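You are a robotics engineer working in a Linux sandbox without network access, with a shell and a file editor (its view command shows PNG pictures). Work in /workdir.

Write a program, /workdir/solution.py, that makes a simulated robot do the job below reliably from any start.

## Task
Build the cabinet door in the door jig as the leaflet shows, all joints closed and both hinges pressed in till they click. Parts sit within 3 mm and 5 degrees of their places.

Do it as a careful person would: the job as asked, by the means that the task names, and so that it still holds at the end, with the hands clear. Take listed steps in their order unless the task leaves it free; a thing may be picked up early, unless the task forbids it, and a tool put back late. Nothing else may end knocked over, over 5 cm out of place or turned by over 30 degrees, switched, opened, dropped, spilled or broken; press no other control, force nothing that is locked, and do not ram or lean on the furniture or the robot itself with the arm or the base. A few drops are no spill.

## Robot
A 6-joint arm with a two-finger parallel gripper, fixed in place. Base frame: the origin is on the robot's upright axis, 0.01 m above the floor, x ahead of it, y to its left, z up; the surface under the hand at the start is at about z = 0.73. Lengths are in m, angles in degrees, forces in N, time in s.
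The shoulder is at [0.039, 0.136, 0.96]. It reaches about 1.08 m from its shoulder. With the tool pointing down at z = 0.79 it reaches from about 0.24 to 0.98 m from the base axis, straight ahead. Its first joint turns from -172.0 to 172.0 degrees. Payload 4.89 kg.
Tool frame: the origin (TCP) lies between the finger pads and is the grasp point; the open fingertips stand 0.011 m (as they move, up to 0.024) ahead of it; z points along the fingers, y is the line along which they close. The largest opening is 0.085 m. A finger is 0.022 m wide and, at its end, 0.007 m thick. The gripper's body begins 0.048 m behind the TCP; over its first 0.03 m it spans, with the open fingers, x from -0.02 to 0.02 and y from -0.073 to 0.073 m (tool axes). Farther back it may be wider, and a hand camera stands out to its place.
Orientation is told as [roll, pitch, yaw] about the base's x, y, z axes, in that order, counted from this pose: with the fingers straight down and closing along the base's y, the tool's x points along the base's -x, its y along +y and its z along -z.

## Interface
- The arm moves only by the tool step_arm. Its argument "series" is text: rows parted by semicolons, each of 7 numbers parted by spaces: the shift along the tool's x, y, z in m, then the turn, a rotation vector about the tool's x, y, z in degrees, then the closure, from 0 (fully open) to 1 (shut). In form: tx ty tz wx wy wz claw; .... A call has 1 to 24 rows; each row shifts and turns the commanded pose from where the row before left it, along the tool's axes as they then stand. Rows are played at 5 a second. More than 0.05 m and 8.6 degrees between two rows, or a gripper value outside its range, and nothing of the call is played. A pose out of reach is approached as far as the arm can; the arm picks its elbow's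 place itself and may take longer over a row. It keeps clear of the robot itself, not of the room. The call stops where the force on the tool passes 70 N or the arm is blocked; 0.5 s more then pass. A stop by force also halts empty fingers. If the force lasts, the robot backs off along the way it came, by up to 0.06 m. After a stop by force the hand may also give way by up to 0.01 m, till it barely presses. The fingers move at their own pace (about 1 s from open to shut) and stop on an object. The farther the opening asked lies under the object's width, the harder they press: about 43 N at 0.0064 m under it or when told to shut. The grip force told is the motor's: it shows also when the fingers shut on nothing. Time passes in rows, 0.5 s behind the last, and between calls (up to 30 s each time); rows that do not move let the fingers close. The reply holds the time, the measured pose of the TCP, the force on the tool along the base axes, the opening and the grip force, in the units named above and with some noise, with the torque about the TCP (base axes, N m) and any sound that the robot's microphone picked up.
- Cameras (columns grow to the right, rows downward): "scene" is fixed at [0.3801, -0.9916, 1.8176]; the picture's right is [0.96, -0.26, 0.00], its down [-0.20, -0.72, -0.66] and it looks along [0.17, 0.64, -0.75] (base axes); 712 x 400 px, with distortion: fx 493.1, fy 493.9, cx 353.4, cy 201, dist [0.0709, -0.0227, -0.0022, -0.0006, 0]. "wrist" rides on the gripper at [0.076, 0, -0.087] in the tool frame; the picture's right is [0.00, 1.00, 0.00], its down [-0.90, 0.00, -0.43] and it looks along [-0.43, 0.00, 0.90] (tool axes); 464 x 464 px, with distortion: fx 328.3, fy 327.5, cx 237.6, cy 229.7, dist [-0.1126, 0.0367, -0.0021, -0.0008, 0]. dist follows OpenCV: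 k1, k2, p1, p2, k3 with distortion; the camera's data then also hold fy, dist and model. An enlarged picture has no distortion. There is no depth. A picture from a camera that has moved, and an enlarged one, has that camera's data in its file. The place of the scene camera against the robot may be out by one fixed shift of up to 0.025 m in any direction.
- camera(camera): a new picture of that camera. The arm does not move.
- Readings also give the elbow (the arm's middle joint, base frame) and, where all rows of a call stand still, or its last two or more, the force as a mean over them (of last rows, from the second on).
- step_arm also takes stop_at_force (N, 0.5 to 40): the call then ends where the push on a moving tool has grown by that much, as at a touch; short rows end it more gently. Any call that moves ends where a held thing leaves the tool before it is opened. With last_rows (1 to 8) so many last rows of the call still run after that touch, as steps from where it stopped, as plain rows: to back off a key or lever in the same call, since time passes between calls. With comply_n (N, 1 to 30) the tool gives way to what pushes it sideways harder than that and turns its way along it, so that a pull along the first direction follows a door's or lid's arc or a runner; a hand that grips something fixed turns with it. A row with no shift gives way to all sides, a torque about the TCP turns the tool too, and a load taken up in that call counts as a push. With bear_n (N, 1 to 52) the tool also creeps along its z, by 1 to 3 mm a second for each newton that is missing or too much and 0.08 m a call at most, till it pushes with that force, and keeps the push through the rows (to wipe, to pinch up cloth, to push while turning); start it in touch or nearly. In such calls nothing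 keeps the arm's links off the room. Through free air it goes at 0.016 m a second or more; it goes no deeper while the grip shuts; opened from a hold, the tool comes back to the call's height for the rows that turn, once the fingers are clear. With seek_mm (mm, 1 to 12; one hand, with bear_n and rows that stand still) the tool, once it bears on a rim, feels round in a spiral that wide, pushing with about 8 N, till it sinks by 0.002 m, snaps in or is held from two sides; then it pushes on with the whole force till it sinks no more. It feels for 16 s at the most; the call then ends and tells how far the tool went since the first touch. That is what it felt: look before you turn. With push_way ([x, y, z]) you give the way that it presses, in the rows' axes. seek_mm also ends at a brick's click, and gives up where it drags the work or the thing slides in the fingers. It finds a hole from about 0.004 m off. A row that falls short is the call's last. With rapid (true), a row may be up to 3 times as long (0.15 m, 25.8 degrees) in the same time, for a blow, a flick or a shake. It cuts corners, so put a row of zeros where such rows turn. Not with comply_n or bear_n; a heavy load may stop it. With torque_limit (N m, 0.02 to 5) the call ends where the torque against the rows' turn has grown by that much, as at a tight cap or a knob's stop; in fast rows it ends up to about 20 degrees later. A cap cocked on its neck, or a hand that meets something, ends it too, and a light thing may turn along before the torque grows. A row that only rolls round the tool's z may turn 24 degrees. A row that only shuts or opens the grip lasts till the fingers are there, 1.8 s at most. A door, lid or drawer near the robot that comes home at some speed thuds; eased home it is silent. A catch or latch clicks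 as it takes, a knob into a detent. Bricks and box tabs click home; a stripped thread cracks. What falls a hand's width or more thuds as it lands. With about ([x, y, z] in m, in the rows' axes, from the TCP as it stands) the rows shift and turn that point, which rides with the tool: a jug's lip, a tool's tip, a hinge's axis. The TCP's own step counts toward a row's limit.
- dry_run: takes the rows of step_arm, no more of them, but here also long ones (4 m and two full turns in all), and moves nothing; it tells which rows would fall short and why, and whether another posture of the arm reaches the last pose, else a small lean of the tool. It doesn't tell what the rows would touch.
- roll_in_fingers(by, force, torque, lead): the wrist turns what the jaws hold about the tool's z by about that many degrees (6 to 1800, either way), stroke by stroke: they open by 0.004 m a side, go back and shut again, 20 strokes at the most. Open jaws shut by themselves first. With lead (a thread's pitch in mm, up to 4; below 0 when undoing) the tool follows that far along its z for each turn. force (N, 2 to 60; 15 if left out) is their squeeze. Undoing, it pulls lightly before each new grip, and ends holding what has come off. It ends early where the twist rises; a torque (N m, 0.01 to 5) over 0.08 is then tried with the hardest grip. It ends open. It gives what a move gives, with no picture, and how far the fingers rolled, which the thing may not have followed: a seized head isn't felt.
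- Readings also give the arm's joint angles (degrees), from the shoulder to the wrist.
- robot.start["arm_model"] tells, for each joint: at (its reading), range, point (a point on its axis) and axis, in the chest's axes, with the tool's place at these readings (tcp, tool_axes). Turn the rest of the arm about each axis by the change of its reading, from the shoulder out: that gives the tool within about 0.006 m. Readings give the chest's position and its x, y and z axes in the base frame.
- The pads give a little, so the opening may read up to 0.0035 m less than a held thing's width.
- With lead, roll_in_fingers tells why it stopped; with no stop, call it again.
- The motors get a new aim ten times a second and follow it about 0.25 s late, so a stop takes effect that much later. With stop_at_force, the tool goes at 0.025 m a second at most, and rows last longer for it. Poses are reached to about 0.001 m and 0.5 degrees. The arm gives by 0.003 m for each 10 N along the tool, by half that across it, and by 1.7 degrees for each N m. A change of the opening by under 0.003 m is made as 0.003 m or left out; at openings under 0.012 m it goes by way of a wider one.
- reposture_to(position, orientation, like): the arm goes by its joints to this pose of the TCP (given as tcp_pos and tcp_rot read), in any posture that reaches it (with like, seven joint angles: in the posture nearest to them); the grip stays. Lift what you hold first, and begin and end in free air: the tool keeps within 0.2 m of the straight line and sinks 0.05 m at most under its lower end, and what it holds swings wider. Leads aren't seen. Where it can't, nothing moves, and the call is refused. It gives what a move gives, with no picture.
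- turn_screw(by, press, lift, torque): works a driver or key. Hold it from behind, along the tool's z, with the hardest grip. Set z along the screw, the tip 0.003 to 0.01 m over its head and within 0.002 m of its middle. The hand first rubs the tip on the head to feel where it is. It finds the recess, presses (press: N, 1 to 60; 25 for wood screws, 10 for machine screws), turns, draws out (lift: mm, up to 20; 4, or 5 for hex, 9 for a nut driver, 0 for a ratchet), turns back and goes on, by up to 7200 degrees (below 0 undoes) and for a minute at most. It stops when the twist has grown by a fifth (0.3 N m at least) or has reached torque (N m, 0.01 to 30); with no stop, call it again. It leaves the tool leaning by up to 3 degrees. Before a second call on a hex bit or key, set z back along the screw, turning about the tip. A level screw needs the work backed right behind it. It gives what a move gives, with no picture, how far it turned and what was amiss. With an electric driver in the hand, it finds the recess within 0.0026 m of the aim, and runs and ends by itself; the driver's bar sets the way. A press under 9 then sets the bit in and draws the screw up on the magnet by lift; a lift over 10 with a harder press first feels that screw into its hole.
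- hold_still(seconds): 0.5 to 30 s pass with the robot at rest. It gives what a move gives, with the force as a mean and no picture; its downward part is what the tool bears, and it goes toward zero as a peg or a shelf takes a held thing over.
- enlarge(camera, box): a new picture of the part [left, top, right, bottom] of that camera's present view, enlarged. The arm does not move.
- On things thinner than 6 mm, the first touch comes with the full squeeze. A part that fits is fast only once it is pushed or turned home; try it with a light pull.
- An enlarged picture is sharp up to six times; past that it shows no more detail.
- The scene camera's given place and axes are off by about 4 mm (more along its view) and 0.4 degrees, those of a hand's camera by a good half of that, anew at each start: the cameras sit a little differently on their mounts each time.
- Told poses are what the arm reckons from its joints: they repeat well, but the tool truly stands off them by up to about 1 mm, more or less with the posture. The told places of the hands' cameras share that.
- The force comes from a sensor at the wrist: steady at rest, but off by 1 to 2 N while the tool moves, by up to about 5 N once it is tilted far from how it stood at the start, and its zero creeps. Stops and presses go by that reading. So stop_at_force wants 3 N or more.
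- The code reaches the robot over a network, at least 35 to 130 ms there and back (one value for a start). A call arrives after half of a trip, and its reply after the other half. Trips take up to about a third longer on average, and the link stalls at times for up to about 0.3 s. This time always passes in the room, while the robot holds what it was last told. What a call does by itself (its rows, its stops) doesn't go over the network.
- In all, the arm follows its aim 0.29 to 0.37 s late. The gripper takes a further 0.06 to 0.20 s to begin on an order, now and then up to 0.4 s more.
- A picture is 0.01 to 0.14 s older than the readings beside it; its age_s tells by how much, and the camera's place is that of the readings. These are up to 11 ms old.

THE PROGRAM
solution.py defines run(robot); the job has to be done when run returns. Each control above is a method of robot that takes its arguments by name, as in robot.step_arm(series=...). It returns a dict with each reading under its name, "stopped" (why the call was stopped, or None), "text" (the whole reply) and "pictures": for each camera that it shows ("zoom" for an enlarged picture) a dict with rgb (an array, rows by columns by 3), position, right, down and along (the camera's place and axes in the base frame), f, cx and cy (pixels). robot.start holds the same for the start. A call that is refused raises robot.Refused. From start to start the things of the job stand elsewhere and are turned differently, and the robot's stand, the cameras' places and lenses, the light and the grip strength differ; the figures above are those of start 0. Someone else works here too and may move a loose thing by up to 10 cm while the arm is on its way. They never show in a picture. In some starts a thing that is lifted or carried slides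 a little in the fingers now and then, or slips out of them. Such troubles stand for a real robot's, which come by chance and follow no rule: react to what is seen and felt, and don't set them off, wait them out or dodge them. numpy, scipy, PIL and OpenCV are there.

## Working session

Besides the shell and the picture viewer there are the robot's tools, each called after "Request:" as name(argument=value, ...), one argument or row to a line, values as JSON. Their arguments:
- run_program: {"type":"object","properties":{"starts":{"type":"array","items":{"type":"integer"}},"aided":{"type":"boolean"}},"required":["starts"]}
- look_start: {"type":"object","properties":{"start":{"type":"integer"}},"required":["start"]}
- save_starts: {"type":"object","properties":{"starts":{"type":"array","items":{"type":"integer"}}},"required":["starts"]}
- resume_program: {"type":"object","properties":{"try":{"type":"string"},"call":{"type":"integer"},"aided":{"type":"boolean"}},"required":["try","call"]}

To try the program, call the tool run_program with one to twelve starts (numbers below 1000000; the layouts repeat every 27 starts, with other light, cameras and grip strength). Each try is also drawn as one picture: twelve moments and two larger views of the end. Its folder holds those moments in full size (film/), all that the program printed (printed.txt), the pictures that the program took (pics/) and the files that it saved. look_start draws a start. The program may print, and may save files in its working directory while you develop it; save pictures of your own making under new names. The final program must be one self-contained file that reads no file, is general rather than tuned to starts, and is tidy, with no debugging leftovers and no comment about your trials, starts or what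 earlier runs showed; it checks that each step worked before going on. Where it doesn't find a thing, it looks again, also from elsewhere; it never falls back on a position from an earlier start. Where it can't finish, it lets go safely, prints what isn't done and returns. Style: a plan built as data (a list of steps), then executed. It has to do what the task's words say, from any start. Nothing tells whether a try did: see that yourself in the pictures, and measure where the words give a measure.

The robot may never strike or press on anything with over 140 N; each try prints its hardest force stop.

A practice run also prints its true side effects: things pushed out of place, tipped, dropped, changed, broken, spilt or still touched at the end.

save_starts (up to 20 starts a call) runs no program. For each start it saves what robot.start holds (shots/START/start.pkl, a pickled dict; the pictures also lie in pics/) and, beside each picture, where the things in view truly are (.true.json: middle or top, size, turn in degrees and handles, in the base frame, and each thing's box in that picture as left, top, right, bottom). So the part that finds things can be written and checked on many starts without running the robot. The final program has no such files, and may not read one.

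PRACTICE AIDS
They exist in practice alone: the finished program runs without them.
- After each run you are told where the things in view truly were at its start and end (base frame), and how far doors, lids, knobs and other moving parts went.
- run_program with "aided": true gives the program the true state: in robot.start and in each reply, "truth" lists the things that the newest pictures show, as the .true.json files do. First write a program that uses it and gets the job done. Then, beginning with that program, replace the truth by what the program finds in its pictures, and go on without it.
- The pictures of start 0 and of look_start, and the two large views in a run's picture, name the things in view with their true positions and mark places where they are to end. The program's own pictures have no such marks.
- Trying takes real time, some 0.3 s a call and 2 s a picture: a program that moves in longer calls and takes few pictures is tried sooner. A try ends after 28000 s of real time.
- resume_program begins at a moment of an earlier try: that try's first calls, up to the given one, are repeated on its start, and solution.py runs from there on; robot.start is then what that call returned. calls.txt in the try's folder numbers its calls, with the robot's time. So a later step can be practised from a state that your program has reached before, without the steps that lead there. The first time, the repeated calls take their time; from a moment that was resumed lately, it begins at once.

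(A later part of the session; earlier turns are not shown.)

```bash
cd /workdir && cat src/c_parts.py src/i_grips.py src/g_room.py src/l_plan.py
```

```text
# ---------------------------------------------------------------- the kit (mm)

PALE, YELLOW, GREEN, GREY = range(4)


def rectangle(x, y, z):
    return [(x[0], y[0], z), (x[1], y[0], z), (x[1], y[1], z), (x[0], y[1], z)]


def jig_shape():
    solids = [block(440, 90, (-12, 0))]
    for end in (1, -1):
        foot, top = end * np.array([195.8, 213.8]), end * np.array([198.8, 210.8])
        solids.append(layers((foot, 55.8, 0), (foot, 55.8, 25), (top, 55.8, 28)))
        for side in (1, -1):
            run, foot, top = (end * 85, end * 195), side * np.array([9.9, 27.9]), side * np.array([12.9, 24.9])
            solids.append(layers((run, foot, 0), (run, foot, 25), (run, top, 28)))
    return Shape("door jig", YELLOW, solids, [(LABEL, Z)], spacing=6)


def stile_shape(name, groove_side, cups=()):
    """Two walls and, between them, the back, the groove's floor from mortise to mortise and the ends."""
    core = [(390, (-25, 1))] + [(np.multiply(x, end), z) for end in (1, -1)
                                for x, z in (((11.5, 153.5), (1, 16)), ((186.5, 195), (1, 25)))]
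    solids = [block(390, (3.55, 9.5), 50), block(390, (-9.5, -3.55), 50)]
    solids += [block(x, 7.1, np.multiply(z, groove_side)) for x, z in core]
    outlines = []
    for x in cups:
        outlines += [(ring(x, -9.5, 2.5, 35.4), -Y)] + [(ring(x + d, -9.5, -3.5, 8.8, 10), -Y) for d in (-24, 24)]
    return Shape(name, PALE, solids, outlines, [] if cups else [Z])


def rail_shape(name, width, grooves):
    tenon = width - 18
    core = (-width / 2 if grooves == 1 else -tenon / 2, tenon / 2)
    solids = [block(width, (3.55, 9.5), 144), block(width, (-9.5, -3.55), 144), block(core, 19, 144),
              layers((tenon - 3, 3.6, -94), (tenon, 6.35, -91.5), (tenon, 6.35, 91.5), (tenon - 3, 3.6, 94))]
    return Shape(name, PALE, solids, twins=[X] if grooves == 1 else [X, Y, Z], spacing=3.5)


def hinge_shape():
    rim = ((12.9, 18.7), (29.6, 3), (30.9, 0.5), (30.9, -11), (29.9, -13), (27.9, -14))
    flange = [(side * x, y, z) for side in (1, -1) for y in (-1.7, 0) for x, z in rim]
    arm = [(side * x, y, z) for side in (1, -1) for y in (-62.6, -11.7)
           for x, z in ((7.5, 1.5), (8.75, 2.7), (8.75, 14.2), (7.5, 15.4))]
    cup = ring(0, 0, 0, 34.6) + ring(0, 8.8, 0, 34.6) + ring(0, 11.3, 0, 30.6)
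    dowels = [ring(x, 0, -6, 7.6, 15) + ring(x, 8, -6, 7.6, 15) + ring(x, 10, -6, 5.2, 15) for x in (-24, 24)]
    solids = [Solid(corners) for corners in (arm, flange, cup, *dowels)] + [block(12.5, (-12.5, -1.7), (0.2, 11.2))]
    return Shape("cup hinge", GREY, solids, spacing=2.5)


CUPS = (-105, 105)
LABEL = rectangle((-65, 65), (-42, -26), 0)
JIG = jig_shape()
PLAIN_STILE = stile_shape("plain stile", 1)
HINGE_STILE = stile_shape("hinge stile", -1, cups=CUPS)
END_RAIL = rail_shape("end rail", 50, grooves=1)
CENTER_RAIL = rail_shape("center rail", 40, grooves=2)
SLAT = Shape("slat", GREEN, [layers((136, 3, -19.75), (139, 6, -17.25), (139, 6, 17.25), (136, 3, 19.75))],
             twins=[X, Y, Z], spacing=3.5)
HINGE = hinge_shape()
RAIL_BLOCK = Shape("rail block", YELLOW, [block(90, 220, 32)], twins=[Z], spacing=6)
SLAT_BLOCK = Shape("slat block", YELLOW, [block(90, 300, 22)], twins=[Z], spacing=6)
RACK_SLOTS = [shift(0, (36 * i - 126) * MM, 18.75 * MM) for i in range(8)]
SLAT_ROW = Shape("row of slats", GREEN, [Solid(apply(slot, SLAT.corners) / MM) for slot in RACK_SLOTS],
                 twins=[Z], spacing=6)
LEAFLET = Shape("leaflet", GREY, [block(420, 326, 3)], spacing=12)


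def laid(shape, rotation, lift=0.0):
    """The pose with this rotation in which the shape's lowest point is at the height lift."""
    return shift(z=lift - apply(rotation, shape.corners)[:, 2].min()) @ rotation


def on_face(normal):
    """A rotation that turns this outward normal down."""
    return pose(Rotation.align_vectors([-Z], [normal])[0].as_matrix())


@functools.lru_cache(maxsize=None)
def resting_poses(shape):
    """The ways in which the shape can lie on a level top."""
    if shape is LEAFLET:
        return [laid(shape, turn(X, 54))]
    if shape is SLAT_ROW:
        return resting_poses(SLAT_BLOCK)
    if shape is HINGE:
        planes = ConvexHull(shape.corners).equations[:, :3]
        rough = [(0, -0.28, -0.96), Y, (0, -0.05, 1), (0.68, -0.1, 0.72), (-0.68, -0.1, 0.72)]
        faces = [planes[(planes @ normal).argmax()] for normal in rough]
    else:
        faces = {END_RAIL: [Y, X, -X], CENTER_RAIL: [Y, X], SLAT: [-Z, Y], PLAIN_STILE: [-Z, Y, Z],
                 HINGE_STILE: [Y, -Y, -Z, Z]}.get(shape, [-Z])
    return [laid(shape, on_face(normal)) for normal in faces]


def usual_poses(shape):
    return resting_poses(shape)[:1]


@functools.lru_cache(maxsize=None)
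def lying_poses(shape):
    """The resting poses, and those lying on other things or leaning on low ones."""
    poses = resting_poses(shape) + [shift(z=11 * MM) @ T for T in resting_poses(shape)]
    if shape is not HINGE:
        slopes = np.degrees(np.arcsin(np.array([16, 33, 52, 73]) * MM / (2 * shape.radius)))
        poses += [slanted(shape, 0, 0, lift) for lift in (19, 30, 39)] + [slanted(shape, 0, roll, 0) for roll in (18, 36, 60)]
        poses += [slanted(shape, slope, 0, 0) for slope in slopes] + [slanted(shape, 1.5 * slope, 0, 12) for slope in slopes[:2]]
    return poses


def slanted(shape, slope, roll, lift):
    """A board lying on its face, rolled about its length, with one end raised and all lifted (mm)."""
    long, across = (Z, X) if shape in (END_RAIL, CENTER_RAIL) else (X, Z)
    return laid(shape, on_face(Y) @ turn(across, slope) @ turn(long, roll), lift * MM)


def tippings(shape, place):
    """A lying pose, then the poses from which a board falls into it: raised about either of its long edges."""
    size, down = np.ptp(shape.corners, axis=0), -place[2, :3]
    long = np.eye(3)[size.argmax()]
    yield place
    for side in (1, -1) if shape is not HINGE and abs(down[1]) > 0.9 else ():
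        edge = shift(*(down + side * np.cross(long, down)) * size / 2)
        yield place @ edge @ turn(long, -55 * side) @ inv(edge)


@functools.lru_cache(maxsize=None)
def fallen_poses(shape):
    """Further poses in which a part may come to rest after a fall."""
    if shape is HINGE:
        return [laid(shape, turn(axis, tilt) @ T, lift * MM) for T in resting_poses(shape)
                for axis, tilt, lift in [(X, 0, 20), (X, 0, 31), (X, 0, 39), *itertools.product((X, Y), (20, -20), [0])]]
    slopes = np.degrees(np.arcsin(np.array([0, 14, 28, 42, 60, 85, 110]) * MM / (2 * shape.radius)))
    rolls = range(-180, 180, 30) if shape is HINGE_STILE else range(-90, 91, 30 if shape is PLAIN_STILE else 18)
    return [slanted(shape, slope, roll, lift) for roll in rolls for lift, count in ((0, 7), (12, 3), (22, 2)) for slope in slopes[:count]]


KIT = {JIG: 1, PLAIN_STILE: 1, HINGE_STILE: 1, END_RAIL: 2, CENTER_RAIL: 1, HINGE: 2,
       SLAT: 8, SLAT_BLOCK: 1, RAIL_BLOCK: 1, LEAFLET: 1}

# A part goes into its seat along a way, over a stroke (mm) from its first touch at the joints (mm, by the
# seats that receive it). The hand may let go of it where no more than the coast (mm) is left.
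Seat = namedtuple("Seat", "name shape pose way stroke coast joints")


def seats():
    yield Seat("jig", JIG, np.eye(4), -Z, 0, 0, {})
    yield Seat("plain stile", PLAIN_STILE, shift(z=0.025), -Z, 28, 0, {"jig": (0, 0, 28)})
    for name, shape, x in (("center rail", CENTER_RAIL, 0), ("left rail", END_RAIL, -170), ("right rail", END_RAIL, 170)):
        yield Seat(name, shape, shift(x * MM, 0, 0.122) @ turn(Z, 180 * (x > 0)), -Z, 22, 0, {"plain stile": (x, 0, 50)})
    for bay, side in (("left", -1), ("right", 1)):
        joints = {f"{bay} rail": (side * 152, 0, 216), "center rail": (side * 13, 0, 216)}
        for i, foot in enumerate(41 + 39.5 * np.arange(4)):
            yield Seat(f"{bay} slat {i + 1}", SLAT, shift(side * 0.0825, 0, (foot + 19.75) * MM), -Z, 216 - foot, 182 - foot, joints)
    tenons = {"left rail": (-170, 0, 216), "center rail": (0, 0, 216), "right rail": (170, 0, 216)}
    yield Seat("hinge stile", HINGE_STILE, shift(z=0.219), -Z, 22, 17, tenons)
    for name, x in zip(("left hinge", "right hinge"), CUPS):
        yield Seat(name, HINGE, shift(x * MM, -0.0095, 0.2215), Y, 11.3, 0, {"hinge stile": (x, -9.5, 221.5)})


SEATS = {seat.name: seat for seat in seats()}

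# Where a stile that lies on the wrong side is set down to be gripped anew: leaning on the jig's front,
# or on the rails with its cups to the back.
HEEL = shift(0, 9.5 * MM, -25 * MM)
DETOURS = {PLAIN_STILE: [SEATS["plain stile"]._replace(pose=shift(y=-42.3 * MM) @ turn(X, -30) @ inv(HEEL), stroke=4)],
           HINGE_STILE: [SEATS["hinge stile"]._replace(pose=SEATS["hinge stile"].pose @ turn(Z, 180))]}
# How closing fingers may rock a leaning part about its foot.
ROCKING = {PLAIN_STILE: [heel @ turn(X, 16) @ inv(heel) for heel in (HEEL, turn(Z, 180) @ HEEL)]}
# For parts that look nearly the same from both edges: the turn that brings X onto the grooved edge.
GROOVES = {END_RAIL: np.eye(4), PLAIN_STILE: turn(Y, -90), HINGE_STILE: turn(Y, 90)}


# ---------------------------------------------------------------- grips

Grip = namedtuple("Grip", "tool width inward cost")


def pinches(middle, size, closing, inward, offsets, tilts, depths):
    """Grips on a bar (mm), each with the tool's pose in the part's frame.

    The fingers close along one of the bar's axes and come in along another, tilted about the first.
    Offsets along the third axis, tilts and depths come as {value: cost}.
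    """
    width, lengthwise = np.abs(closing) @ size * MM, np.abs(np.cross(closing, inward))
    grips = []
    for offset, tilt, depth, side in itertools.product(offsets, tilts, depths, (1, -1)):
        sine, cosine = np.sin(np.radians(tilt)), np.cos(np.radians(tilt))
        along = cosine * inward + sine * lengthwise
        tip = middle + offset * lengthwise + (depth - 11 * abs(sine) - np.abs(inward) @ size / 2) * inward
        axes = np.c_[np.cross(side * closing, along), side * closing, along]
        tool = pose(axes, tip * MM - finger_reach(width) * along)
        grips.append(Grip(tool, width, inward, offsets[offset] + tilts[tilt] + depths[depth]))
    return grips


def remembered(goal_for):
    """The same function of a grip, but working each answer out only once."""
    known = {}
    return lambda grip: known[id(grip)] if id(grip) in known else known.setdefault(id(grip), goal_for(grip))


def either_way(costs):
    return {sign * value: cost for value, cost in costs.items() for sign in (1, -1)}


@functools.lru_cache(maxsize=None)
def grips_for(shape):
    """All grips on the shape, the best first."""
    origin, grips = np.zeros(3), []
    for way in (1, -1):
        if shape in (PLAIN_STILE, HINGE_STILE):
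            size, tilts = (390, 19, 50), either_way({0: 0, 20: 1})
            grips += pinches(origin, size, Y, way * Z, either_way({30: 0, 0: 1, 50: 2}), tilts, {22: 0, 14: 1})
            grips += pinches(origin, size, Z, way * Y, either_way({0: 0, 30: 0.2, 50: 2}), tilts, {12: 0})
        elif shape in (END_RAIL, CENTER_RAIL):
            size = (np.ptp(shape.corners[:, 0]) / MM, 19, 144)
            offsets, tilts = either_way({0: 0, 20: 0.2, 40: 0.8, 58: 2}), either_way({45: 0, 30: 0.1, 15: 0.2, 0: 0.2, 60: 1})
            grips += pinches(origin, size, X, way * Y, offsets, tilts, {16.5: 0, 12: 2, 7: 5, 5: 7})
            grips += pinches(origin, size, Y, way * X, offsets, tilts, {28: 0, 16: 1.5})
        elif shape is SLAT:
            size = (139, 6, 39.5)
            grips += pinches(origin, size, Y, way * Z, either_way({0: 0, 20: 2}), either_way({0: 0, 25: 3}), {16: 0, 11: 1})
            grips += pinches(origin, size, Z, way * Y, either_way({0: 0, 20: 0.5, 38: 2}), either_way({0: 0, 25: 2}), {11: 0, 4.5: 1})
        else:
            arm, size = np.array([0, -37, 8.5]), (17.5, 51, 13.9)
            tilts = {45: 0, 30: 0.5, 60: 0.5, 15: 1, 0: 1.5, -15: 2, -30: 2.5, -45: 3}
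            grips += pinches(arm, size, X, way * Z, {10: 0, 0: 0.5, -10: 1.5}, tilts, {16: 0, 12: 1})
    if shape is HINGE:
        grips += pinches(arm, size, X, Y, {0: 0}, either_way({0: 1, 20: 0.5, 40: 0}), {32: 0})
    return sorted(grips, key=lambda grip: grip.cost)


# ---------------------------------------------------------------- keeping clear

Boxes = namedtuple("Boxes", "middles axes halves")


def boxes(*placed):
    """The boxes round the solids of each (solids, pose)."""
    rows = [(apply(T, solid.middle), T[:3, :3], solid.half) for solids, T in placed for solid in solids]
    return Boxes(*map(np.array, zip(*rows)))


def carried(group, T):
    return Boxes(apply(T, group.middles), T[:3, :3] @ group.axes, group.halves)


def boxes_of(thing, place=None):
    return boxes((thing.shape.solids, thing.pose if place is None else place))


@functools.lru_cache(maxsize=None)
def hand_boxes(gap_mm):
    return boxes((hand_solids(gap_mm), np.eye(4)))


def ball_gaps(middles, radii, group):
    """The distance from each ball to each box."""
    local = np.einsum("abi,bij->abj", middles[:, None] - group.middles, group.axes)
    return np.linalg.norm(np.maximum(np.abs(local) - group.halves, 0), axis=2) - radii[:, None]


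def box_gap(first, second, enough=0.05):
    """The least distance between two groups of boxes, up to enough; below zero where they overlap."""
    i, j = np.nonzero(ball_gaps(first.middles, np.linalg.norm(first.halves, axis=1), second) < enough)
    if not len(i):
        return enough
    A, B = first.axes[i].transpose(0, 2, 1), second.axes[j].transpose(0, 2, 1)
    axes = unit(np.concatenate([A, B, np.cross(A[:, :, None], B[:, None]).reshape(-1, 9, 3) + 1e-9], axis=1))
    gaps = np.abs(axes @ (first.middles[i] - second.middles[j])[..., None])
    gaps -= np.abs(axes @ first.axes[i]) @ first.halves[i, :, None] + np.abs(axes @ second.axes[j]) @ second.halves[j, :, None]
    return min(enough, gaps.max(1).min())


class Room:
    """Tells how far the robot, with what it holds, keeps from the bench and the things on it."""

    def __init__(self, kinematics, level, things):
        self.kinematics = kinematics
        self.things = boxes(*[(thing.shape.solids, thing.pose) for thing in things]) if things else None
        top = Boxes(np.array([[1.3, 0, level - 0.5]]), np.eye(3)[None], np.array([[1, 2, 0.5]]))
        self.all = Boxes(*map(np.concatenate, zip(top, self.things))) if things else top

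    def clearance(self, tool, gap, load=None):
        """Below zero where the pose is out of reach or touches. The load is boxes in the tool frame."""
        q = self.kinematics.angles(tool)
        if q is None:
            return -1.0
        middles, radii = self.kinematics.balls(q)
        hand = carried(hand_boxes(round(gap / MM)), tool)
        gaps = [ball_gaps(middles, radii, self.all).min() - 5 * MM, box_gap(hand, self.all),
                ball_gaps(middles[:10], radii[:10], hand).min()]
        if load is not None:
            load = carried(load, tool)
            gaps += [box_gap(load, self.all), ball_gaps(middles, radii, load).min()]
        return min(gaps)

    def passes(self, poses, gap, load, margin):
        return all(self.clearance(T, gap, load) >= margin for T in poses)

    def swing(self, A, B, straight):
        """Poses from A to B with all joints turning evenly, or with the TCP kept to a straight line; or None."""
        start, end = self.kinematics.angles(A, slack=5), self.kinematics.angles(B)
        if start is None or end is None:
            return None
        count = int(np.abs(end - start).max()) + 2
        fine = [self.kinematics.tool(q) for q in np.linspace(start, end, count)[1:-1]]
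        if straight:
            fine = [pose(T[:3, :3], place) for T, place in zip(fine, np.linspace(A[:3, 3], B[:3, 3], count)[1:])]
            angles = [self.kinematics.angles(T, slack=5) for T in (A, *fine, B)]
            if any(q is None for q in angles) or np.abs(np.diff(angles, axis=0)).max() > 20:
                return None
        poses = [A]
        for T, following in zip(fine, fine[1:] + [B]):
            distance, angle = apart(poses[-1], following)
            if distance > 0.042 or angle > 7:
                poses.append(T)
        return poses[1:] + [B]

    def routes(self, start, goal, gap, load):
        """Free ways from start to goal, each as poses, the short ones first."""
        margin = np.clip(min(self.clearance(T, gap, load) for T in (start, goal)) - 2 * MM, 1 * MM, 0.025)

        def raised(T):
            inward = -unit(T[:3, 3] * [1, 1, 0])
            ways = [[T] + line(T, moved(T, up * Z + back * inward), 0.04)
                    for up, back in ((0.07, 0), (0.15, 0), (0.05, 0.1), (0.15, 0.12), (0.25, 0), (0.25, 0.08),
                                     (0.33, 0.05), (0.3, 0.2), (0.1, 0.22))]
            least = min(margin, self.clearance(T, gap, load))
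            return [[T]] + [way for way in ways if self.passes(way[1:], gap, load, max(least, -0.01))]

        def stops(A, B):
            yield []
            dice = np.random.default_rng(0)
            ends = self.kinematics.angles(A, slack=5), self.kinematics.angles(B)
            for _ in range(8 if all(q is not None for q in ends) else 0):
                yield [self.kinematics.tool(np.mean(ends, 0) + dice.normal([0, -20, 10, 0, 0, 0], [20, 12, 15, 25, 10, 40]))]

        pairs = sorted(itertools.product(raised(start), raised(goal)), key=lambda pair: len(pair[0]) + len(pair[1]))
        searches = [(out, home, straight, stops(out[-1], home[-1]))
                    for out, home in pairs for straight in ((False,) if load is None else (True, False))]
        for _ in range(9):
            for out, home, straight, choices in searches:
                corners = [out[-1], *next(choices, []), home[-1]]
                legs = [self.swing(a, b, straight) for a, b in zip(corners, corners[1:])]
                if all(leg and self.passes(leg[::3] + leg[1::3] + leg[2::3], gap, load, margin) for leg in legs):
                    way = out + [T for leg in legs for T in leg] + home[-2::-1]
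                    thirds = [between(a, b, share) for a, b in zip(way, way[1:]) for share in (0.33, 0.67)]
                    if self.passes(thirds[2:], gap, load, margin / 2):
                        yield way[1:]


# ---------------------------------------------------------------- the plan

Step = namedtuple("Step", "title action arguments")
TRIES = 20
PLAN = [
    Step("find the jig and the parts", Builder.survey, ()),
    *[Step(f"fit the {name}", Builder.install, (name,)) for name in list(SEATS)[1:]],
    Step("check the door", Builder.check_door, ()),
    Step("take the hand away", Builder.stand_clear, ()),
]
RETREAT = [Step("put down what is held", Builder.put_back, ()), PLAN[-1]]


def carry_out(builder, step, tries):
    """True once the step has worked."""
    for attempt in range(tries):
        try:
            if attempt:
                builder.recover()
            step.action(builder, *step.arguments)
            return True
        except (Setback, GiveUp, builder.robot.Refused, ValueError, LookupError, ArithmeticError, cv2.error) as why:
            print(f"{step.title}: {why}")
            if isinstance(why, GiveUp):
                break
    return False


def run(robot):
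    builder = Builder(robot)
    for index, step in enumerate(PLAN):
        if not carry_out(builder, step, TRIES):
            for last_step in RETREAT:
                carry_out(builder, last_step, 1)
            print("Not done: " + "; ".join(left.title for left in PLAN[index:]))
            return
    print("The door is built.")
```

```bash
cd /workdir && cat src/h_bench.py; cat t/sim.py t/s3.py
```

```text
# ---------------------------------------------------------------- the bench

COARSE = (8, 7, 6, 5, 4, 3, 2.5, 2, 1.5)
FINE = (3, 2.5, 2, 1.5, 1, 0.8, 0.6, 0.5)
FIXED = spread(1e-4, 1e-5)
STANDING = spread((10, 10, 0.4), (0.1, 0.1, 6))
PARTS = PLAIN_STILE, HINGE_STILE, END_RAIL, CENTER_RAIL, SLAT, HINGE
FURNITURE = JIG, RAIL_BLOCK, SLAT_BLOCK, SLAT_ROW
SIDE_STAND = -1
BENCH_AREA = (0.33, -0.9), (1.25, 0.72)
WORK_SPACE = block(300, 1150, 2)
SWEEP = ([(0.62, y, 0, 8) for y in (0.34, 0.08, -0.18, -0.44)] + [(0.83, y, 0, -6) for y in (-0.44, -0.18, 0.08, 0.34)]
         + [(0.7, y, 75, -4) for y in (0.38, 0.16, -0.06, -0.3)] + [(0.72, y, -85, -4) for y in (-0.5, -0.26, -0.02, 0.22)]
         + [(0.72, y, -160, -4) for y in (0.1, -0.14)])
# Each search: the shapes, how many guesses to try, the kinds of posture and perhaps a range of yaws.
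FIRST_SEARCHES = [*[([shape], 5, [usual_poses]) for shape in (HINGE_STILE, PLAIN_STILE, JIG, RAIL_BLOCK)],
                  ([LEAFLET], 4, [usual_poses], (-135, -45)),
                  ([HINGE_STILE, PLAIN_STILE], 10, [lying_poses]),
                  ([END_RAIL, CENTER_RAIL], 10, [lying_poses]),
                  ([HINGE], 20, [lying_poses])]
SEARCHES_AFTER_A_FALL = [([shape], 16, [resting_poses, lying_poses, fallen_poses]) for shape in PARTS]


def bench_colour(views):
    return np.median(np.vstack([view.rgb[view.clear][::7] for view in views]), axis=0)


def believable(shape):
    """The likeness from which a thing counts as seen."""
    return {HINGE: 0.42, SLAT: 0.42, SLAT_ROW: 0.35, JIG: 0.3, LEAFLET: 0.15}.get(shape, 0.5)


def gazing(point, distance, yaw, pitch):
    """The tool pose that has the point amid the part of the picture that the fingers leave free."""
    camera = tool_down(yaw, pitch) @ CAMERA
    ray = unit(camera[:3, 2] - 0.2 * camera[:3, 1])
    return pose(camera[:3, :3], point - distance * ray) @ inv(CAMERA)


class Bench:
    """What stands where, and the looking and travelling that keep this knowledge fresh."""

    def __init__(self, robot):
        self.robot, self.arm, self.eye = robot, Arm(robot), Eye()
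        self.things, self.refuted, self.level = [], [], 0.8
        self.side_camera = camera_pose(robot.start["pictures"]["scene"])
        self.tint = self.side_tint = self.jig = self.area = self.grip = self.last_seen = None
        self.stands = itertools.count()

    def all(self, *shapes):
        return [thing for thing in self.things if thing.shape in shapes]

    def loose(self, *shapes):
        return [thing for thing in self.all(*shapes) if thing.seat is None]

    @property
    def held(self):
        return next((thing for thing in self.things if thing.held), None)

    def room(self, without=(), extra=()):
        things = [thing for thing in self.things if not thing.held and thing not in without]
        return Room(self.arm.kinematics, self.level, things + list(extra))

    def overhang(self, points):
        """How far these points stand out of the area that is known to be bench."""
        return (points[:, :2] @ self.area[:, :2].T + self.area[:, 2]).max()

    def check_hold(self):
        if "left the tool" in self.arm.reading["text"]:
            self.arm.wait(4)
        if self.held and self.arm.gap < self.grip.width * 0.6 - 1.5 * MM:
            self.lose(self.held, "slipped out of the fingers")

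    def travel(self, goal):
        """Go to a tool pose by a free way; what is held stays low and over the bench if it can."""
        def risk(poses):
            track = np.array([apply(T, thing.middle) for T in poses])
            return np.sum(track[:, 2] - self.level) + 200 * max(0, self.overhang(track) + 0.02)

        arm, thing = self.arm, self.held
        ways = list(itertools.islice(self.room().routes(arm.aim, goal, arm.gap, boxes_of(thing) if thing else None), 12 if thing else 1))
        if not ways:
            raise Setback("there is no free way for the arm")
        way = ways[0]
        if thing:
            way = min(ways, key=risk)
            way = [between(arm.aim, way[0], 0.35), *way[:-1], between([arm.aim, *way][-2], goal, 0.65), goal]
        arrived = arm.play(way, rest=2)
        self.check_hold()
        if not arrived:
            raise Setback(f"the arm was stopped on its way ({arm.reading['stopped']})")

    def stand_clear(self):
        self.travel(moved(tool_down(), (0.42, 0.15, 1.15)))

    # ---- pictures

    def frame(self, name, camera, points, border):
        """The box of a camera's picture that holds these points, with a border of some pixels."""
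        lens = self.robot.start["pictures"][name]
        size = np.array(lens["rgb"].shape[1::-1])
        local = apply(inv(camera), points)
        flat = np.clip(local[:, :2] / np.maximum(local[:, 2:], 0.02), -0.56 * size / lens["f"], 0.56 * size / lens["f"])
        square = (flat ** 2).sum(1, keepdims=True)
        pixels = lens["f"] * flat * (1 + lens["dist"][0] * square + lens["dist"][1] * square ** 2) + (lens["cx"], lens["cy"])
        half = size * np.clip(((np.ptp(pixels, axis=0) / 2 + border) / size).max(), 1 / 12, 1 / 2)
        middle = np.clip((pixels.min(0) + pixels.max(0)) / 2, half, size - half)
        return [int(v) for v in (*(middle - half), *(middle + half))]

    def snap(self, *subjects):
        """Views of the hand camera: the whole picture, and one enlarged on each set of points that it shows."""
        def view_of(box):
            view = HandView(self.robot.enlarge(camera="wrist", box=box)["pictures"]["zoom"], stand, self.arm.gap)
            if self.tint is not None:
                view.develop(self.tint)
            return view

        stand, side = next(self.stands), len(self.robot.start["pictures"]["wrist"]["rgb"])
        whole = view_of([0, 0, side, side])
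        camera = self.eye.camera(whole)
        frames = [self.frame("wrist", camera, points, 14) for points in subjects
                  if np.abs(whole.project(apply(inv(camera), points.mean(0))) - whole.centre).max() < side / 2]
        return [whole] + [view_of(box) for box in frames if box[2] - box[0] < 0.82 * side]

    def side_view(self, points):
        """A view of the fixed camera, enlarged on these points."""
        arm, box = self.arm, self.frame("scene", self.side_camera, points, 14)
        view = SideView(self.robot.enlarge(camera="scene", box=box)["pictures"]["zoom"], SIDE_STAND, arm.gap,
                        self.side_camera, arm.at, arm.kinematics.balls(arm.angles))
        if self.side_tint is None:
            self.side_tint = bench_colour([view])
        view.develop(self.side_tint)
        return view

    def sweep(self, turned=0):
        """Views of the whole bench from high above."""
        self.arm.opening = OPEN
        views = []
        for x, y, yaw, pitch in SWEEP:
            tool = gazing((x, y, 0.74), 0.43, yaw + turned, pitch)
            if self.room().clearance(tool, OPEN) > 0.01:
                self.travel(tool)
                views += self.snap()
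        return views

    def stands_for(self, thing, count, distance, sides=()):
        """Tool poses that show the thing from well apart, if possible also from the given sides."""
        room, options = self.room(), []
        marks = apply(thing.pose, evenly(thing.shape.skin, 30))
        others = [(inv(other.pose), other) for other in self.things
                  if other is not thing and np.linalg.norm(other.middle - thing.middle) < other.shape.radius + distance]
        for yaw, pitch in itertools.product(range(-150, 151, 30), (22, 5, -15, -32)[:3 + bool(len(sides))]):
            for reach in (distance, distance + 0.08, distance + 0.16):
                tool = gazing(thing.middle, reach, yaw, pitch)
                eye = (tool @ CAMERA)[:3, 3]
                ray = unit(thing.middle - eye)
                if room.clearance(tool, OPEN) > 0.02:
                    hidden = np.zeros(len(marks), bool)
                    for back, other in others:
                        hidden |= other.shape.hides(apply(back, eye), apply(back, marks))
                    options.append((tool, ray, 2 * hidden.mean() + 2 * (reach - distance), self.arm.kinematics.angles(tool)))
                    break
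        chosen, rays, q = [], [], self.arm.angles
        for side in [*sides, *[np.zeros(3)] * count][:min(count, len(options))]:
            def cost(option):
                parted = min([np.linalg.norm(option[1] - ray) for ray in rays], default=0)
                return option[2] + 2 * option[1] @ side - 2 * min(parted, 0.75) + np.abs(option[3] - q).max() / 250
            tool, ray, _, q = options.pop(min(range(len(options)), key=lambda i: cost(options[i])))
            chosen.append(tool)
            rays.append(ray)
        return chosen

    def look_at(self, thing, count=2, distance=0.25, sides=(), enlarged=True):
        stands, views = self.stands_for(thing, count, distance, sides), []
        while stands:
            turns = [np.abs(self.arm.kinematics.angles(tool) - self.arm.angles).max() for tool in stands]
            self.travel(stands.pop(int(np.argmin(turns))))
            if self.arm.gap < OPEN - 2 * MM:
                self.arm.set_opening(OPEN)
            views += self.snap(*[thing.corners] * enlarged)
        return views

    # ---- finding

    def showing(self, thing, views, scene, least=0.15, most=8):
        """Those views that show the thing best, and at least this share of it."""
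        def shown(view):
            share = self.eye.unhidden(view, thing, marks, scene).mean()
            return (share > least) * share / np.linalg.norm(self.eye.camera(view)[:3, 3] - thing.middle)

        marks = evenly(thing.shape.skin, 40)
        shares = [shown(view) for view in views]
        return [views[i] for i in np.argsort(shares)[::-1][:most] if shares[i] > 0]

    def fitted(self, shape, place, views, reaches=COARSE, instead=None, leeway=spread(10, 6)):
        """A thing fitted from this pose, and its likeness.

        That is nil inside another thing. It counts less in mid-air, and for a hinge stile that hides its cups.
        """
        thing, scene = Thing(shape, place), [other for other in self.things if other is not instead]
        views, wanted = self.showing(thing, views, scene), min(3, len(views))
        self.eye.fit([thing], views, scene, reaches, {thing: STANDING if shape in FURNITURE else leeway})
        sunk = -box_gap(boxes_of(thing), self.room(without=[instead, *self.all(LEAFLET)]).all)
        doubled = any(other.shape is shape and mismatch(shape, other.pose, thing.pose) < 5 * MM for other in scene)
        if doubled or sunk > overlap_allowed(shape):
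            return thing, 0.0
        afloat = sunk < -4 * MM and shape in PARTS
        blank = shape is HINGE_STILE and thing.pose[2, 1] > 0.5
        return thing, self.eye.likeness(thing, views, scene) * min(1, len(views) / wanted) * 0.75 ** afloat * 0.8 ** blank

    def likeliest(self, evidence, views, shapes, count, postures, yaws=(0, 360)):
        """The thing of these shapes that the views bear out best, or None. Poses once refuted count less."""
        def merit(pair):
            thing, likeness = pair
            return likeness * 0.8 ** sum(shape is thing.shape and mismatch(shape, place, thing.pose) < 8 * MM
                                         for shape, place in self.refuted)

        tried = [self.fitted(shape, T, views) for shape in shapes if shape in self.missing()
                 for poses_of in postures for T in evidence.guesses(shape, count, poses_of(shape), yaws)]
        best = max(tried, key=merit, default=None)
        return best[0] if best and merit(best) > believable(best[0].shape) else None

    def evidence(self, views):
        evidence = Evidence(self.eye, views, *BENCH_AREA, self.level)
        for thing in self.things:
            if thing.seat is None or thing.shape is PLAIN_STILE:
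                evidence.erase(thing)
        return evidence

    def find_level(self, views):
        """The bench's height and, roughly, the camera's seat, from the hinge stile that lies flat on the bench."""
        postures = [shift(z=lift) @ resting_poses(HINGE_STILE)[0] for lift in np.arange(0, 0.07, Evidence.LAYER)]
        tried = []
        for place in Evidence(self.eye, views, *BENCH_AREA, 0.705, 17).guesses(HINGE_STILE, 4, postures):
            for end_for_end in (0, 180):
                eye, stile = Eye(), Thing(HINGE_STILE, place @ turn(Y, end_for_end))
                eye.fit([stile], views, [], (12, 12, 10) + COARSE, {stile: spread(10, (0.3, 6, 0.3))}, learn_mount=True)
                tried.append((eye.likeness(stile, views, []), eye, stile))
        likeness, eye, stile = max(tried, key=lambda item: item[0], default=(0, None, None))
        if likeness < believable(HINGE_STILE):
            raise Setback("the bench was not found")
        self.eye, self.level = eye, stile.middle[2] - 9.5 * MM

    def missing(self):
        shapes = [shape for shape, count in KIT.items() if len(self.all(shape)) < count]
        return shapes + [SLAT_ROW] * (SLAT_BLOCK in shapes)

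    def add_rack(self, row, views):
        """Add the slat block and its slats. The row found may be out by a slot: its end slats tell."""
        def ends_seen(place):
            return min(self.fitted(SLAT, place @ RACK_SLOTS[i], views, COARSE[3:])[1] for i in (0, -1))

        place = max((row.pose @ shift(y=slots * 36 * MM) for slots in (0, 1, -1)), key=ends_seen)
        self.things += [Thing(SLAT_BLOCK, place)] + [Thing(SLAT, place @ slot) for slot in RACK_SLOTS]

    def find_missing(self, views):
        """Add what the views show of the things not found yet. Returns the names of needed ones still missing."""
        evidence = self.evidence(views)
        if row := self.likeliest(evidence, views, [SLAT_ROW], 8, [resting_poses]):
            self.add_rack(row, views)
        for search in SEARCHES_AFTER_A_FALL if self.jig else FIRST_SEARCHES + SEARCHES_AFTER_A_FALL:
            while thing := self.likeliest(evidence, views, *search):
                self.things.append(thing)
                evidence.erase(thing)
        return [shape.name for shape in self.missing() if shape not in (LEAFLET, RAIL_BLOCK, SLAT_ROW)]

    def forget_moved(self, views):
        """Forget the loose things that the views ought to show and do not."""
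        for thing in self.loose(*PARTS, RAIL_BLOCK):
            if len(self.showing(thing, views, [other for other in self.things if other is not thing], least=0.6)) > 1:
                if self.fitted(thing.shape, thing.pose, views, FINE, instead=thing)[1] < 0.5 * believable(thing.shape):
                    self.things.remove(thing)

    def lose(self, thing, why):
        """Strike a part off, to be looked for again about where it was."""
        self.things.remove(thing)
        self.last_seen = apply(thing.place(self.arm.at), thing.shape.middle)
        raise Setback(f"the {thing.shape.name} {why}")

    def find_again(self):
        """Look for lost parts: round where one was last seen, then all over the bench."""
        spot = Thing(HINGE, shift(*self.last_seen[:2], self.level + 0.02))
        for look in (lambda: self.look_at(spot, 5, 0.36, enlarged=False), self.sweep, lambda: self.sweep(turned=35)):
            views = look()
            self.find_missing(views)
            self.forget_moved(views)
            missing = self.find_missing(views)
            if not missing:
                self.last_seen = None
                return
        raise GiveUp("not found again: " + ", ".join(missing))

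    def orient_jig(self, views):
        """Turn the jig's frame so that its label, which marks the hinge side, lies toward -Y."""
        strip = np.array([(x, y, 0) for x in range(-62, 63, 4) for y in (-40, -28)]) * MM

        def whiteness(T):
            shares = [np.zeros(5)]
            for view in views:
                pixels = view.project(apply(inv(self.eye.camera(view)) @ T, strip))
                shares.append(sample(view.colours, pixels[None])[0, view.shows(pixels), GREY])
            return np.concatenate(shares).mean()

        self.jig.pose = max((self.jig.pose, self.jig.pose @ turn(Z, 180)), key=whiteness)

    def calibrate(self, views):
        """Learn the camera's seat and the bench's height from the large things, seen from all round."""
        large = self.all(JIG, PLAIN_STILE, HINGE_STILE, RAIL_BLOCK, END_RAIL, CENTER_RAIL)
        self.eye.fit(large, views, self.things, FINE, learn_mount=True)
        feet = [2 * thing.middle[2] - np.sort(thing.corners[:, 2])[-4:].mean()
                for thing in self.all(PLAIN_STILE, HINGE_STILE, RAIL_BLOCK)]
        self.level = float(np.median(feet))
        self.jig.pose = shift(*self.jig.pose[:2, 3], self.level + 12 * MM) @ turn(Z, heading(self.jig.pose[:3, 0]))
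        self.eye.fit([self.jig], views, self.things, FINE, {self.jig: spread((2, 2, 0.05), (0.01, 0.01, 1))})
        slats = self.all(SLAT)
        self.eye.fit(slats, views, self.things, COARSE[3:], {slat: spread((4, 1, 1), 0.3) for slat in slats})

    def calibrate_side(self):
        """Learn where the fixed camera truly stands, from the things that the hand camera has found."""
        marks = self.all(JIG, PLAIN_STILE, HINGE_STILE, RAIL_BLOCK, END_RAIL, CENTER_RAIL) + self.all(SLAT)[::3]
        fixed = dict.fromkeys(marks, FIXED)

        def tried(camera, views, reaches):
            for view in views:
                view.told = camera
            camera = camera @ self.eye.fit(marks, views, self.things, reaches, fixed, sway=spread(12, 0.4))[SIDE_STAND]
            for view in views:
                view.told = camera
            return np.mean([self.eye.support(mark, views, self.things) for mark in marks]), camera

        def searched(views, step, count, reaches):
            offsets = itertools.product(step * (np.arange(count) - count // 2), repeat=2)
            return max((tried(self.side_camera @ shift(x, y), views, reaches) for x, y in offsets), key=lambda pair: pair[0])[1]

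        subjects = [JIG, HINGE_STILE], [JIG], [HINGE_STILE, PLAIN_STILE], [SLAT], [RAIL_BLOCK, CENTER_RAIL]
        wide, *close = [self.side_view(np.vstack([thing.corners for thing in self.all(*shapes)])) for shapes in subjects]
        self.side_camera = searched([wide], 15 * MM, 5, (12, 10, 8, 6, 4, 3))
        self.side_camera = searched(close, 6 * MM, 5, COARSE[1:7])
        self.side_camera = searched(close, 0, 1, FINE)

    def identify(self, views):
        self.tint = bench_colour(views)
        for view in views:
            view.develop(self.tint)
        self.find_level(views)
        return self.find_missing(views)

    def survey(self):
        """Find the jig and every part."""
        self.things, self.level = [], 0.8
        views = self.sweep()
        if self.identify(views):
            views += self.sweep(turned=35)
            if missing := self.find_missing(views):
                raise Setback("not found: " + ", ".join(missing))
        self.jig, = self.all(JIG)
        self.jig.seat = SEATS["jig"]
        along = self.jig.pose[:3, 0]
        ends = [apply(self.jig.pose, block((end * 70, end * 220), (-110, 45), (0, 30)).corners) for end in (1, -1)]
        for tool in sorted(self.stands_for(self.jig, 3, 0.34, (along, -along)), key=lambda T: -self.arm.kinematics.angles(T)[5]):
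            self.travel(tool)
            views += self.snap(*ends)
        self.orient_jig(views)
        self.calibrate(views)
        self.stand_clear()
        self.calibrate_side()
        corners = np.vstack([thing.corners for thing in self.things] + [self.jig.middle + WORK_SPACE.corners])
        self.area = ConvexHull(corners[corners[:, 2] < self.level + 0.03, :2]).equations


# plan-level simulation: no vision, no physics
exec(open('/workdir/t/lib.py').read())
EV=[]
def _play(a,poses,rest=0,**k):
    a.aim=poses[-1]; a.track=list(poses); return True
Arm.aim=np.eye(4); Arm.opening=OPEN; Arm.play=_play; Arm.at=property(lambda a:a.aim); Arm.gap=property(lambda a:a.opening or getattr(a,'w',0))
Arm.angles=property(lambda a:a.kinematics.angles(a.aim,20))
def _refresh(s,t): 
    st=s.stands_for(t,2,max(0.2,1.6*t.shape.radius))
    if len(st)<2: EV.append('FEWSTANDS')
    for T in st: s.travel(T)
Builder.refresh=_refresh
def _grasp(s,t,h):
    t.pose=t.pose@h.twin; s.arm.opening=h.opening; s.travel(h.start); s.arm.aim=t.pose@h.rock@h.grip.tool; s.arm.opening=0; s.arm.w=h.grip.width
    s.grip,s.taken_from=h.grip,t.pose; t.pose,t.held=inv(h.grip.tool),True; EV.append('%s %.0f'%(t.shape.name[:1]+t.shape.name.split()[-1][0],h.cost))
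Builder.grasp=_grasp
def _put(s,p):
    t=s.held; s.travel(moved(p,0.04*Z)@inv(t.pose)); s.arm.aim=p@inv(t.pose); s.let_go(); EV.append('aside')
Builder.put_down=_put
def _drag(s,t,d):
    s.arm.opening=d.gap; s.arm.w=0; s.travel(moved(d.tool,0.04*Z)); t.pose=moved(t.pose,d.vector); s.arm.aim=moved(s.arm.aim,d.vector); EV.append('drag%.0f'%(np.linalg.norm(d.vector)*1e3))
Builder.drag=_drag
def _join(s,seat,n):
    c=s.coast(seat,inv(s.held.pose),s.grip.width,s.room()) or 0
    s.arm.aim=moved(s.jig.pose@seat.pose,c*MM*Z)@inv(s.held.pose); return True
Builder.lower=Builder.press=_join
Builder.inspect=lambda s,t:setattr(s,'target',None)
_la=Builder.look_at
Builder.snap=lambda s,*a:[]
Eye.fit=lambda *a,**k:None; Eye.likeness=lambda *a:1
_tr=Builder.travel; HI={}
def _travel(s,g):
    t=s.held; a=s.arm.aim; t0=time.time(); _tr(s,g)
    if t:
        P=np.array([apply(T,t.middle) for T in s.arm.track]); HI.setdefault(t.shape.name,[]).append((round((P[:,2].max()-s.level)*100),len(P),round(s.overhang(P)*100),round(time.time()-t0)))
Builder.travel=_travel
def fit(b,name,tries=4):
    for i in range(tries):
        try: b.install(name); return True
        except Setback as e:
            EV.append('!'+str(e))
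            if b.last_seen is not None or 'anew' not in str(e): return False
    return False
_mk=mk
def mk(a):
    b=_mk(a); corners=np.vstack([t.corners for t in b.things]+[b.jig.middle+WORK_SPACE.corners])
    b.area=ConvexHull(corners[corners[:,2]<b.level+0.03,:2]).equations; b.arm.opening=OPEN; return b
# random falls, plan level
exec(open('/workdir/t/sim.py').read())
def case(seed):
    D=np.random.default_rng(seed); a=int(D.integers(17)); b=mk(a); names=list(SEATS)[1:]
    n=int(D.choice(15,p=np.array([2,1,1,1,.5,.5,.5,.5,.5,.5,.5,.5,2,2,2])/15)); seat=SEATS[names[n]]
    build_to(b,n)
    for t in b.loose(*SMALL_PARTS):
        if t not in b.racked() and b.cramped(t,3) and n>3 and (pl:=b.free_places(t)): t.pose=pl[0]
    t=max(b.loose(seat.shape),key=lambda t:np.linalg.norm(t.middle[:2])); src=t.middle; dst=apply(b.jig.pose@seat.pose,t.shape.middle)
    R=resting_poses(t.shape); ks={PLAIN_STILE:[1,1,1,1,0,2],HINGE_STILE:[0,0,0,1,1,1,2,3],SLAT:[1],HINGE:[0,0,1,2,2,3,4]}.get(t.shape,[0,0,0,0,0,1])
    k=int(D.choice(ks))
    for _ in range(3000):
        p=(src+(dst-src)*D.random())[:2]+D.normal(0,.05,2); T=turn(Z,D.uniform(0,360))@R[k]; T=shift(*(p-apply(T,t.shape.middle)[:2]),b.level)@T
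        if b.overhang(apply(T,t.shape.corners))<0.03 and box_gap(boxes_of(t,T),b.room([t]).things)>0: break
    else: return None
    t.pose=T; return b,t,seat,a,k
if __name__=='__main__' and len(sys.argv)>2:
  for seed in range(int(sys.argv[1]),int(sys.argv[2])):
    if not (c:=case(seed)): continue
    b,t,seat,a,k=c; EV.clear(); t0=time.time(); w=(apply(inv(b.jig.pose),t.middle)[:2]*1e3).round().tolist(); r=np.linalg.norm(t.middle[:2])
    try:
        for name in [x.name for x in SEATS.values() if x.shape is t.shape and not b.seated(x.name)]:
            if not (ok:=fit(b,name,3)) or t.seat: break
    except Exception: ok=False; EV.append(traceback.format_exc()[-200:])
    print(seed,'OK' if ok else 'FAIL','' if t.seat else 'LEFT',a,t.shape.name,k,w,'%.2f'%r,'%.0fs'%(time.time()-t0),' '.join(EV)[:200],flush=True)
```

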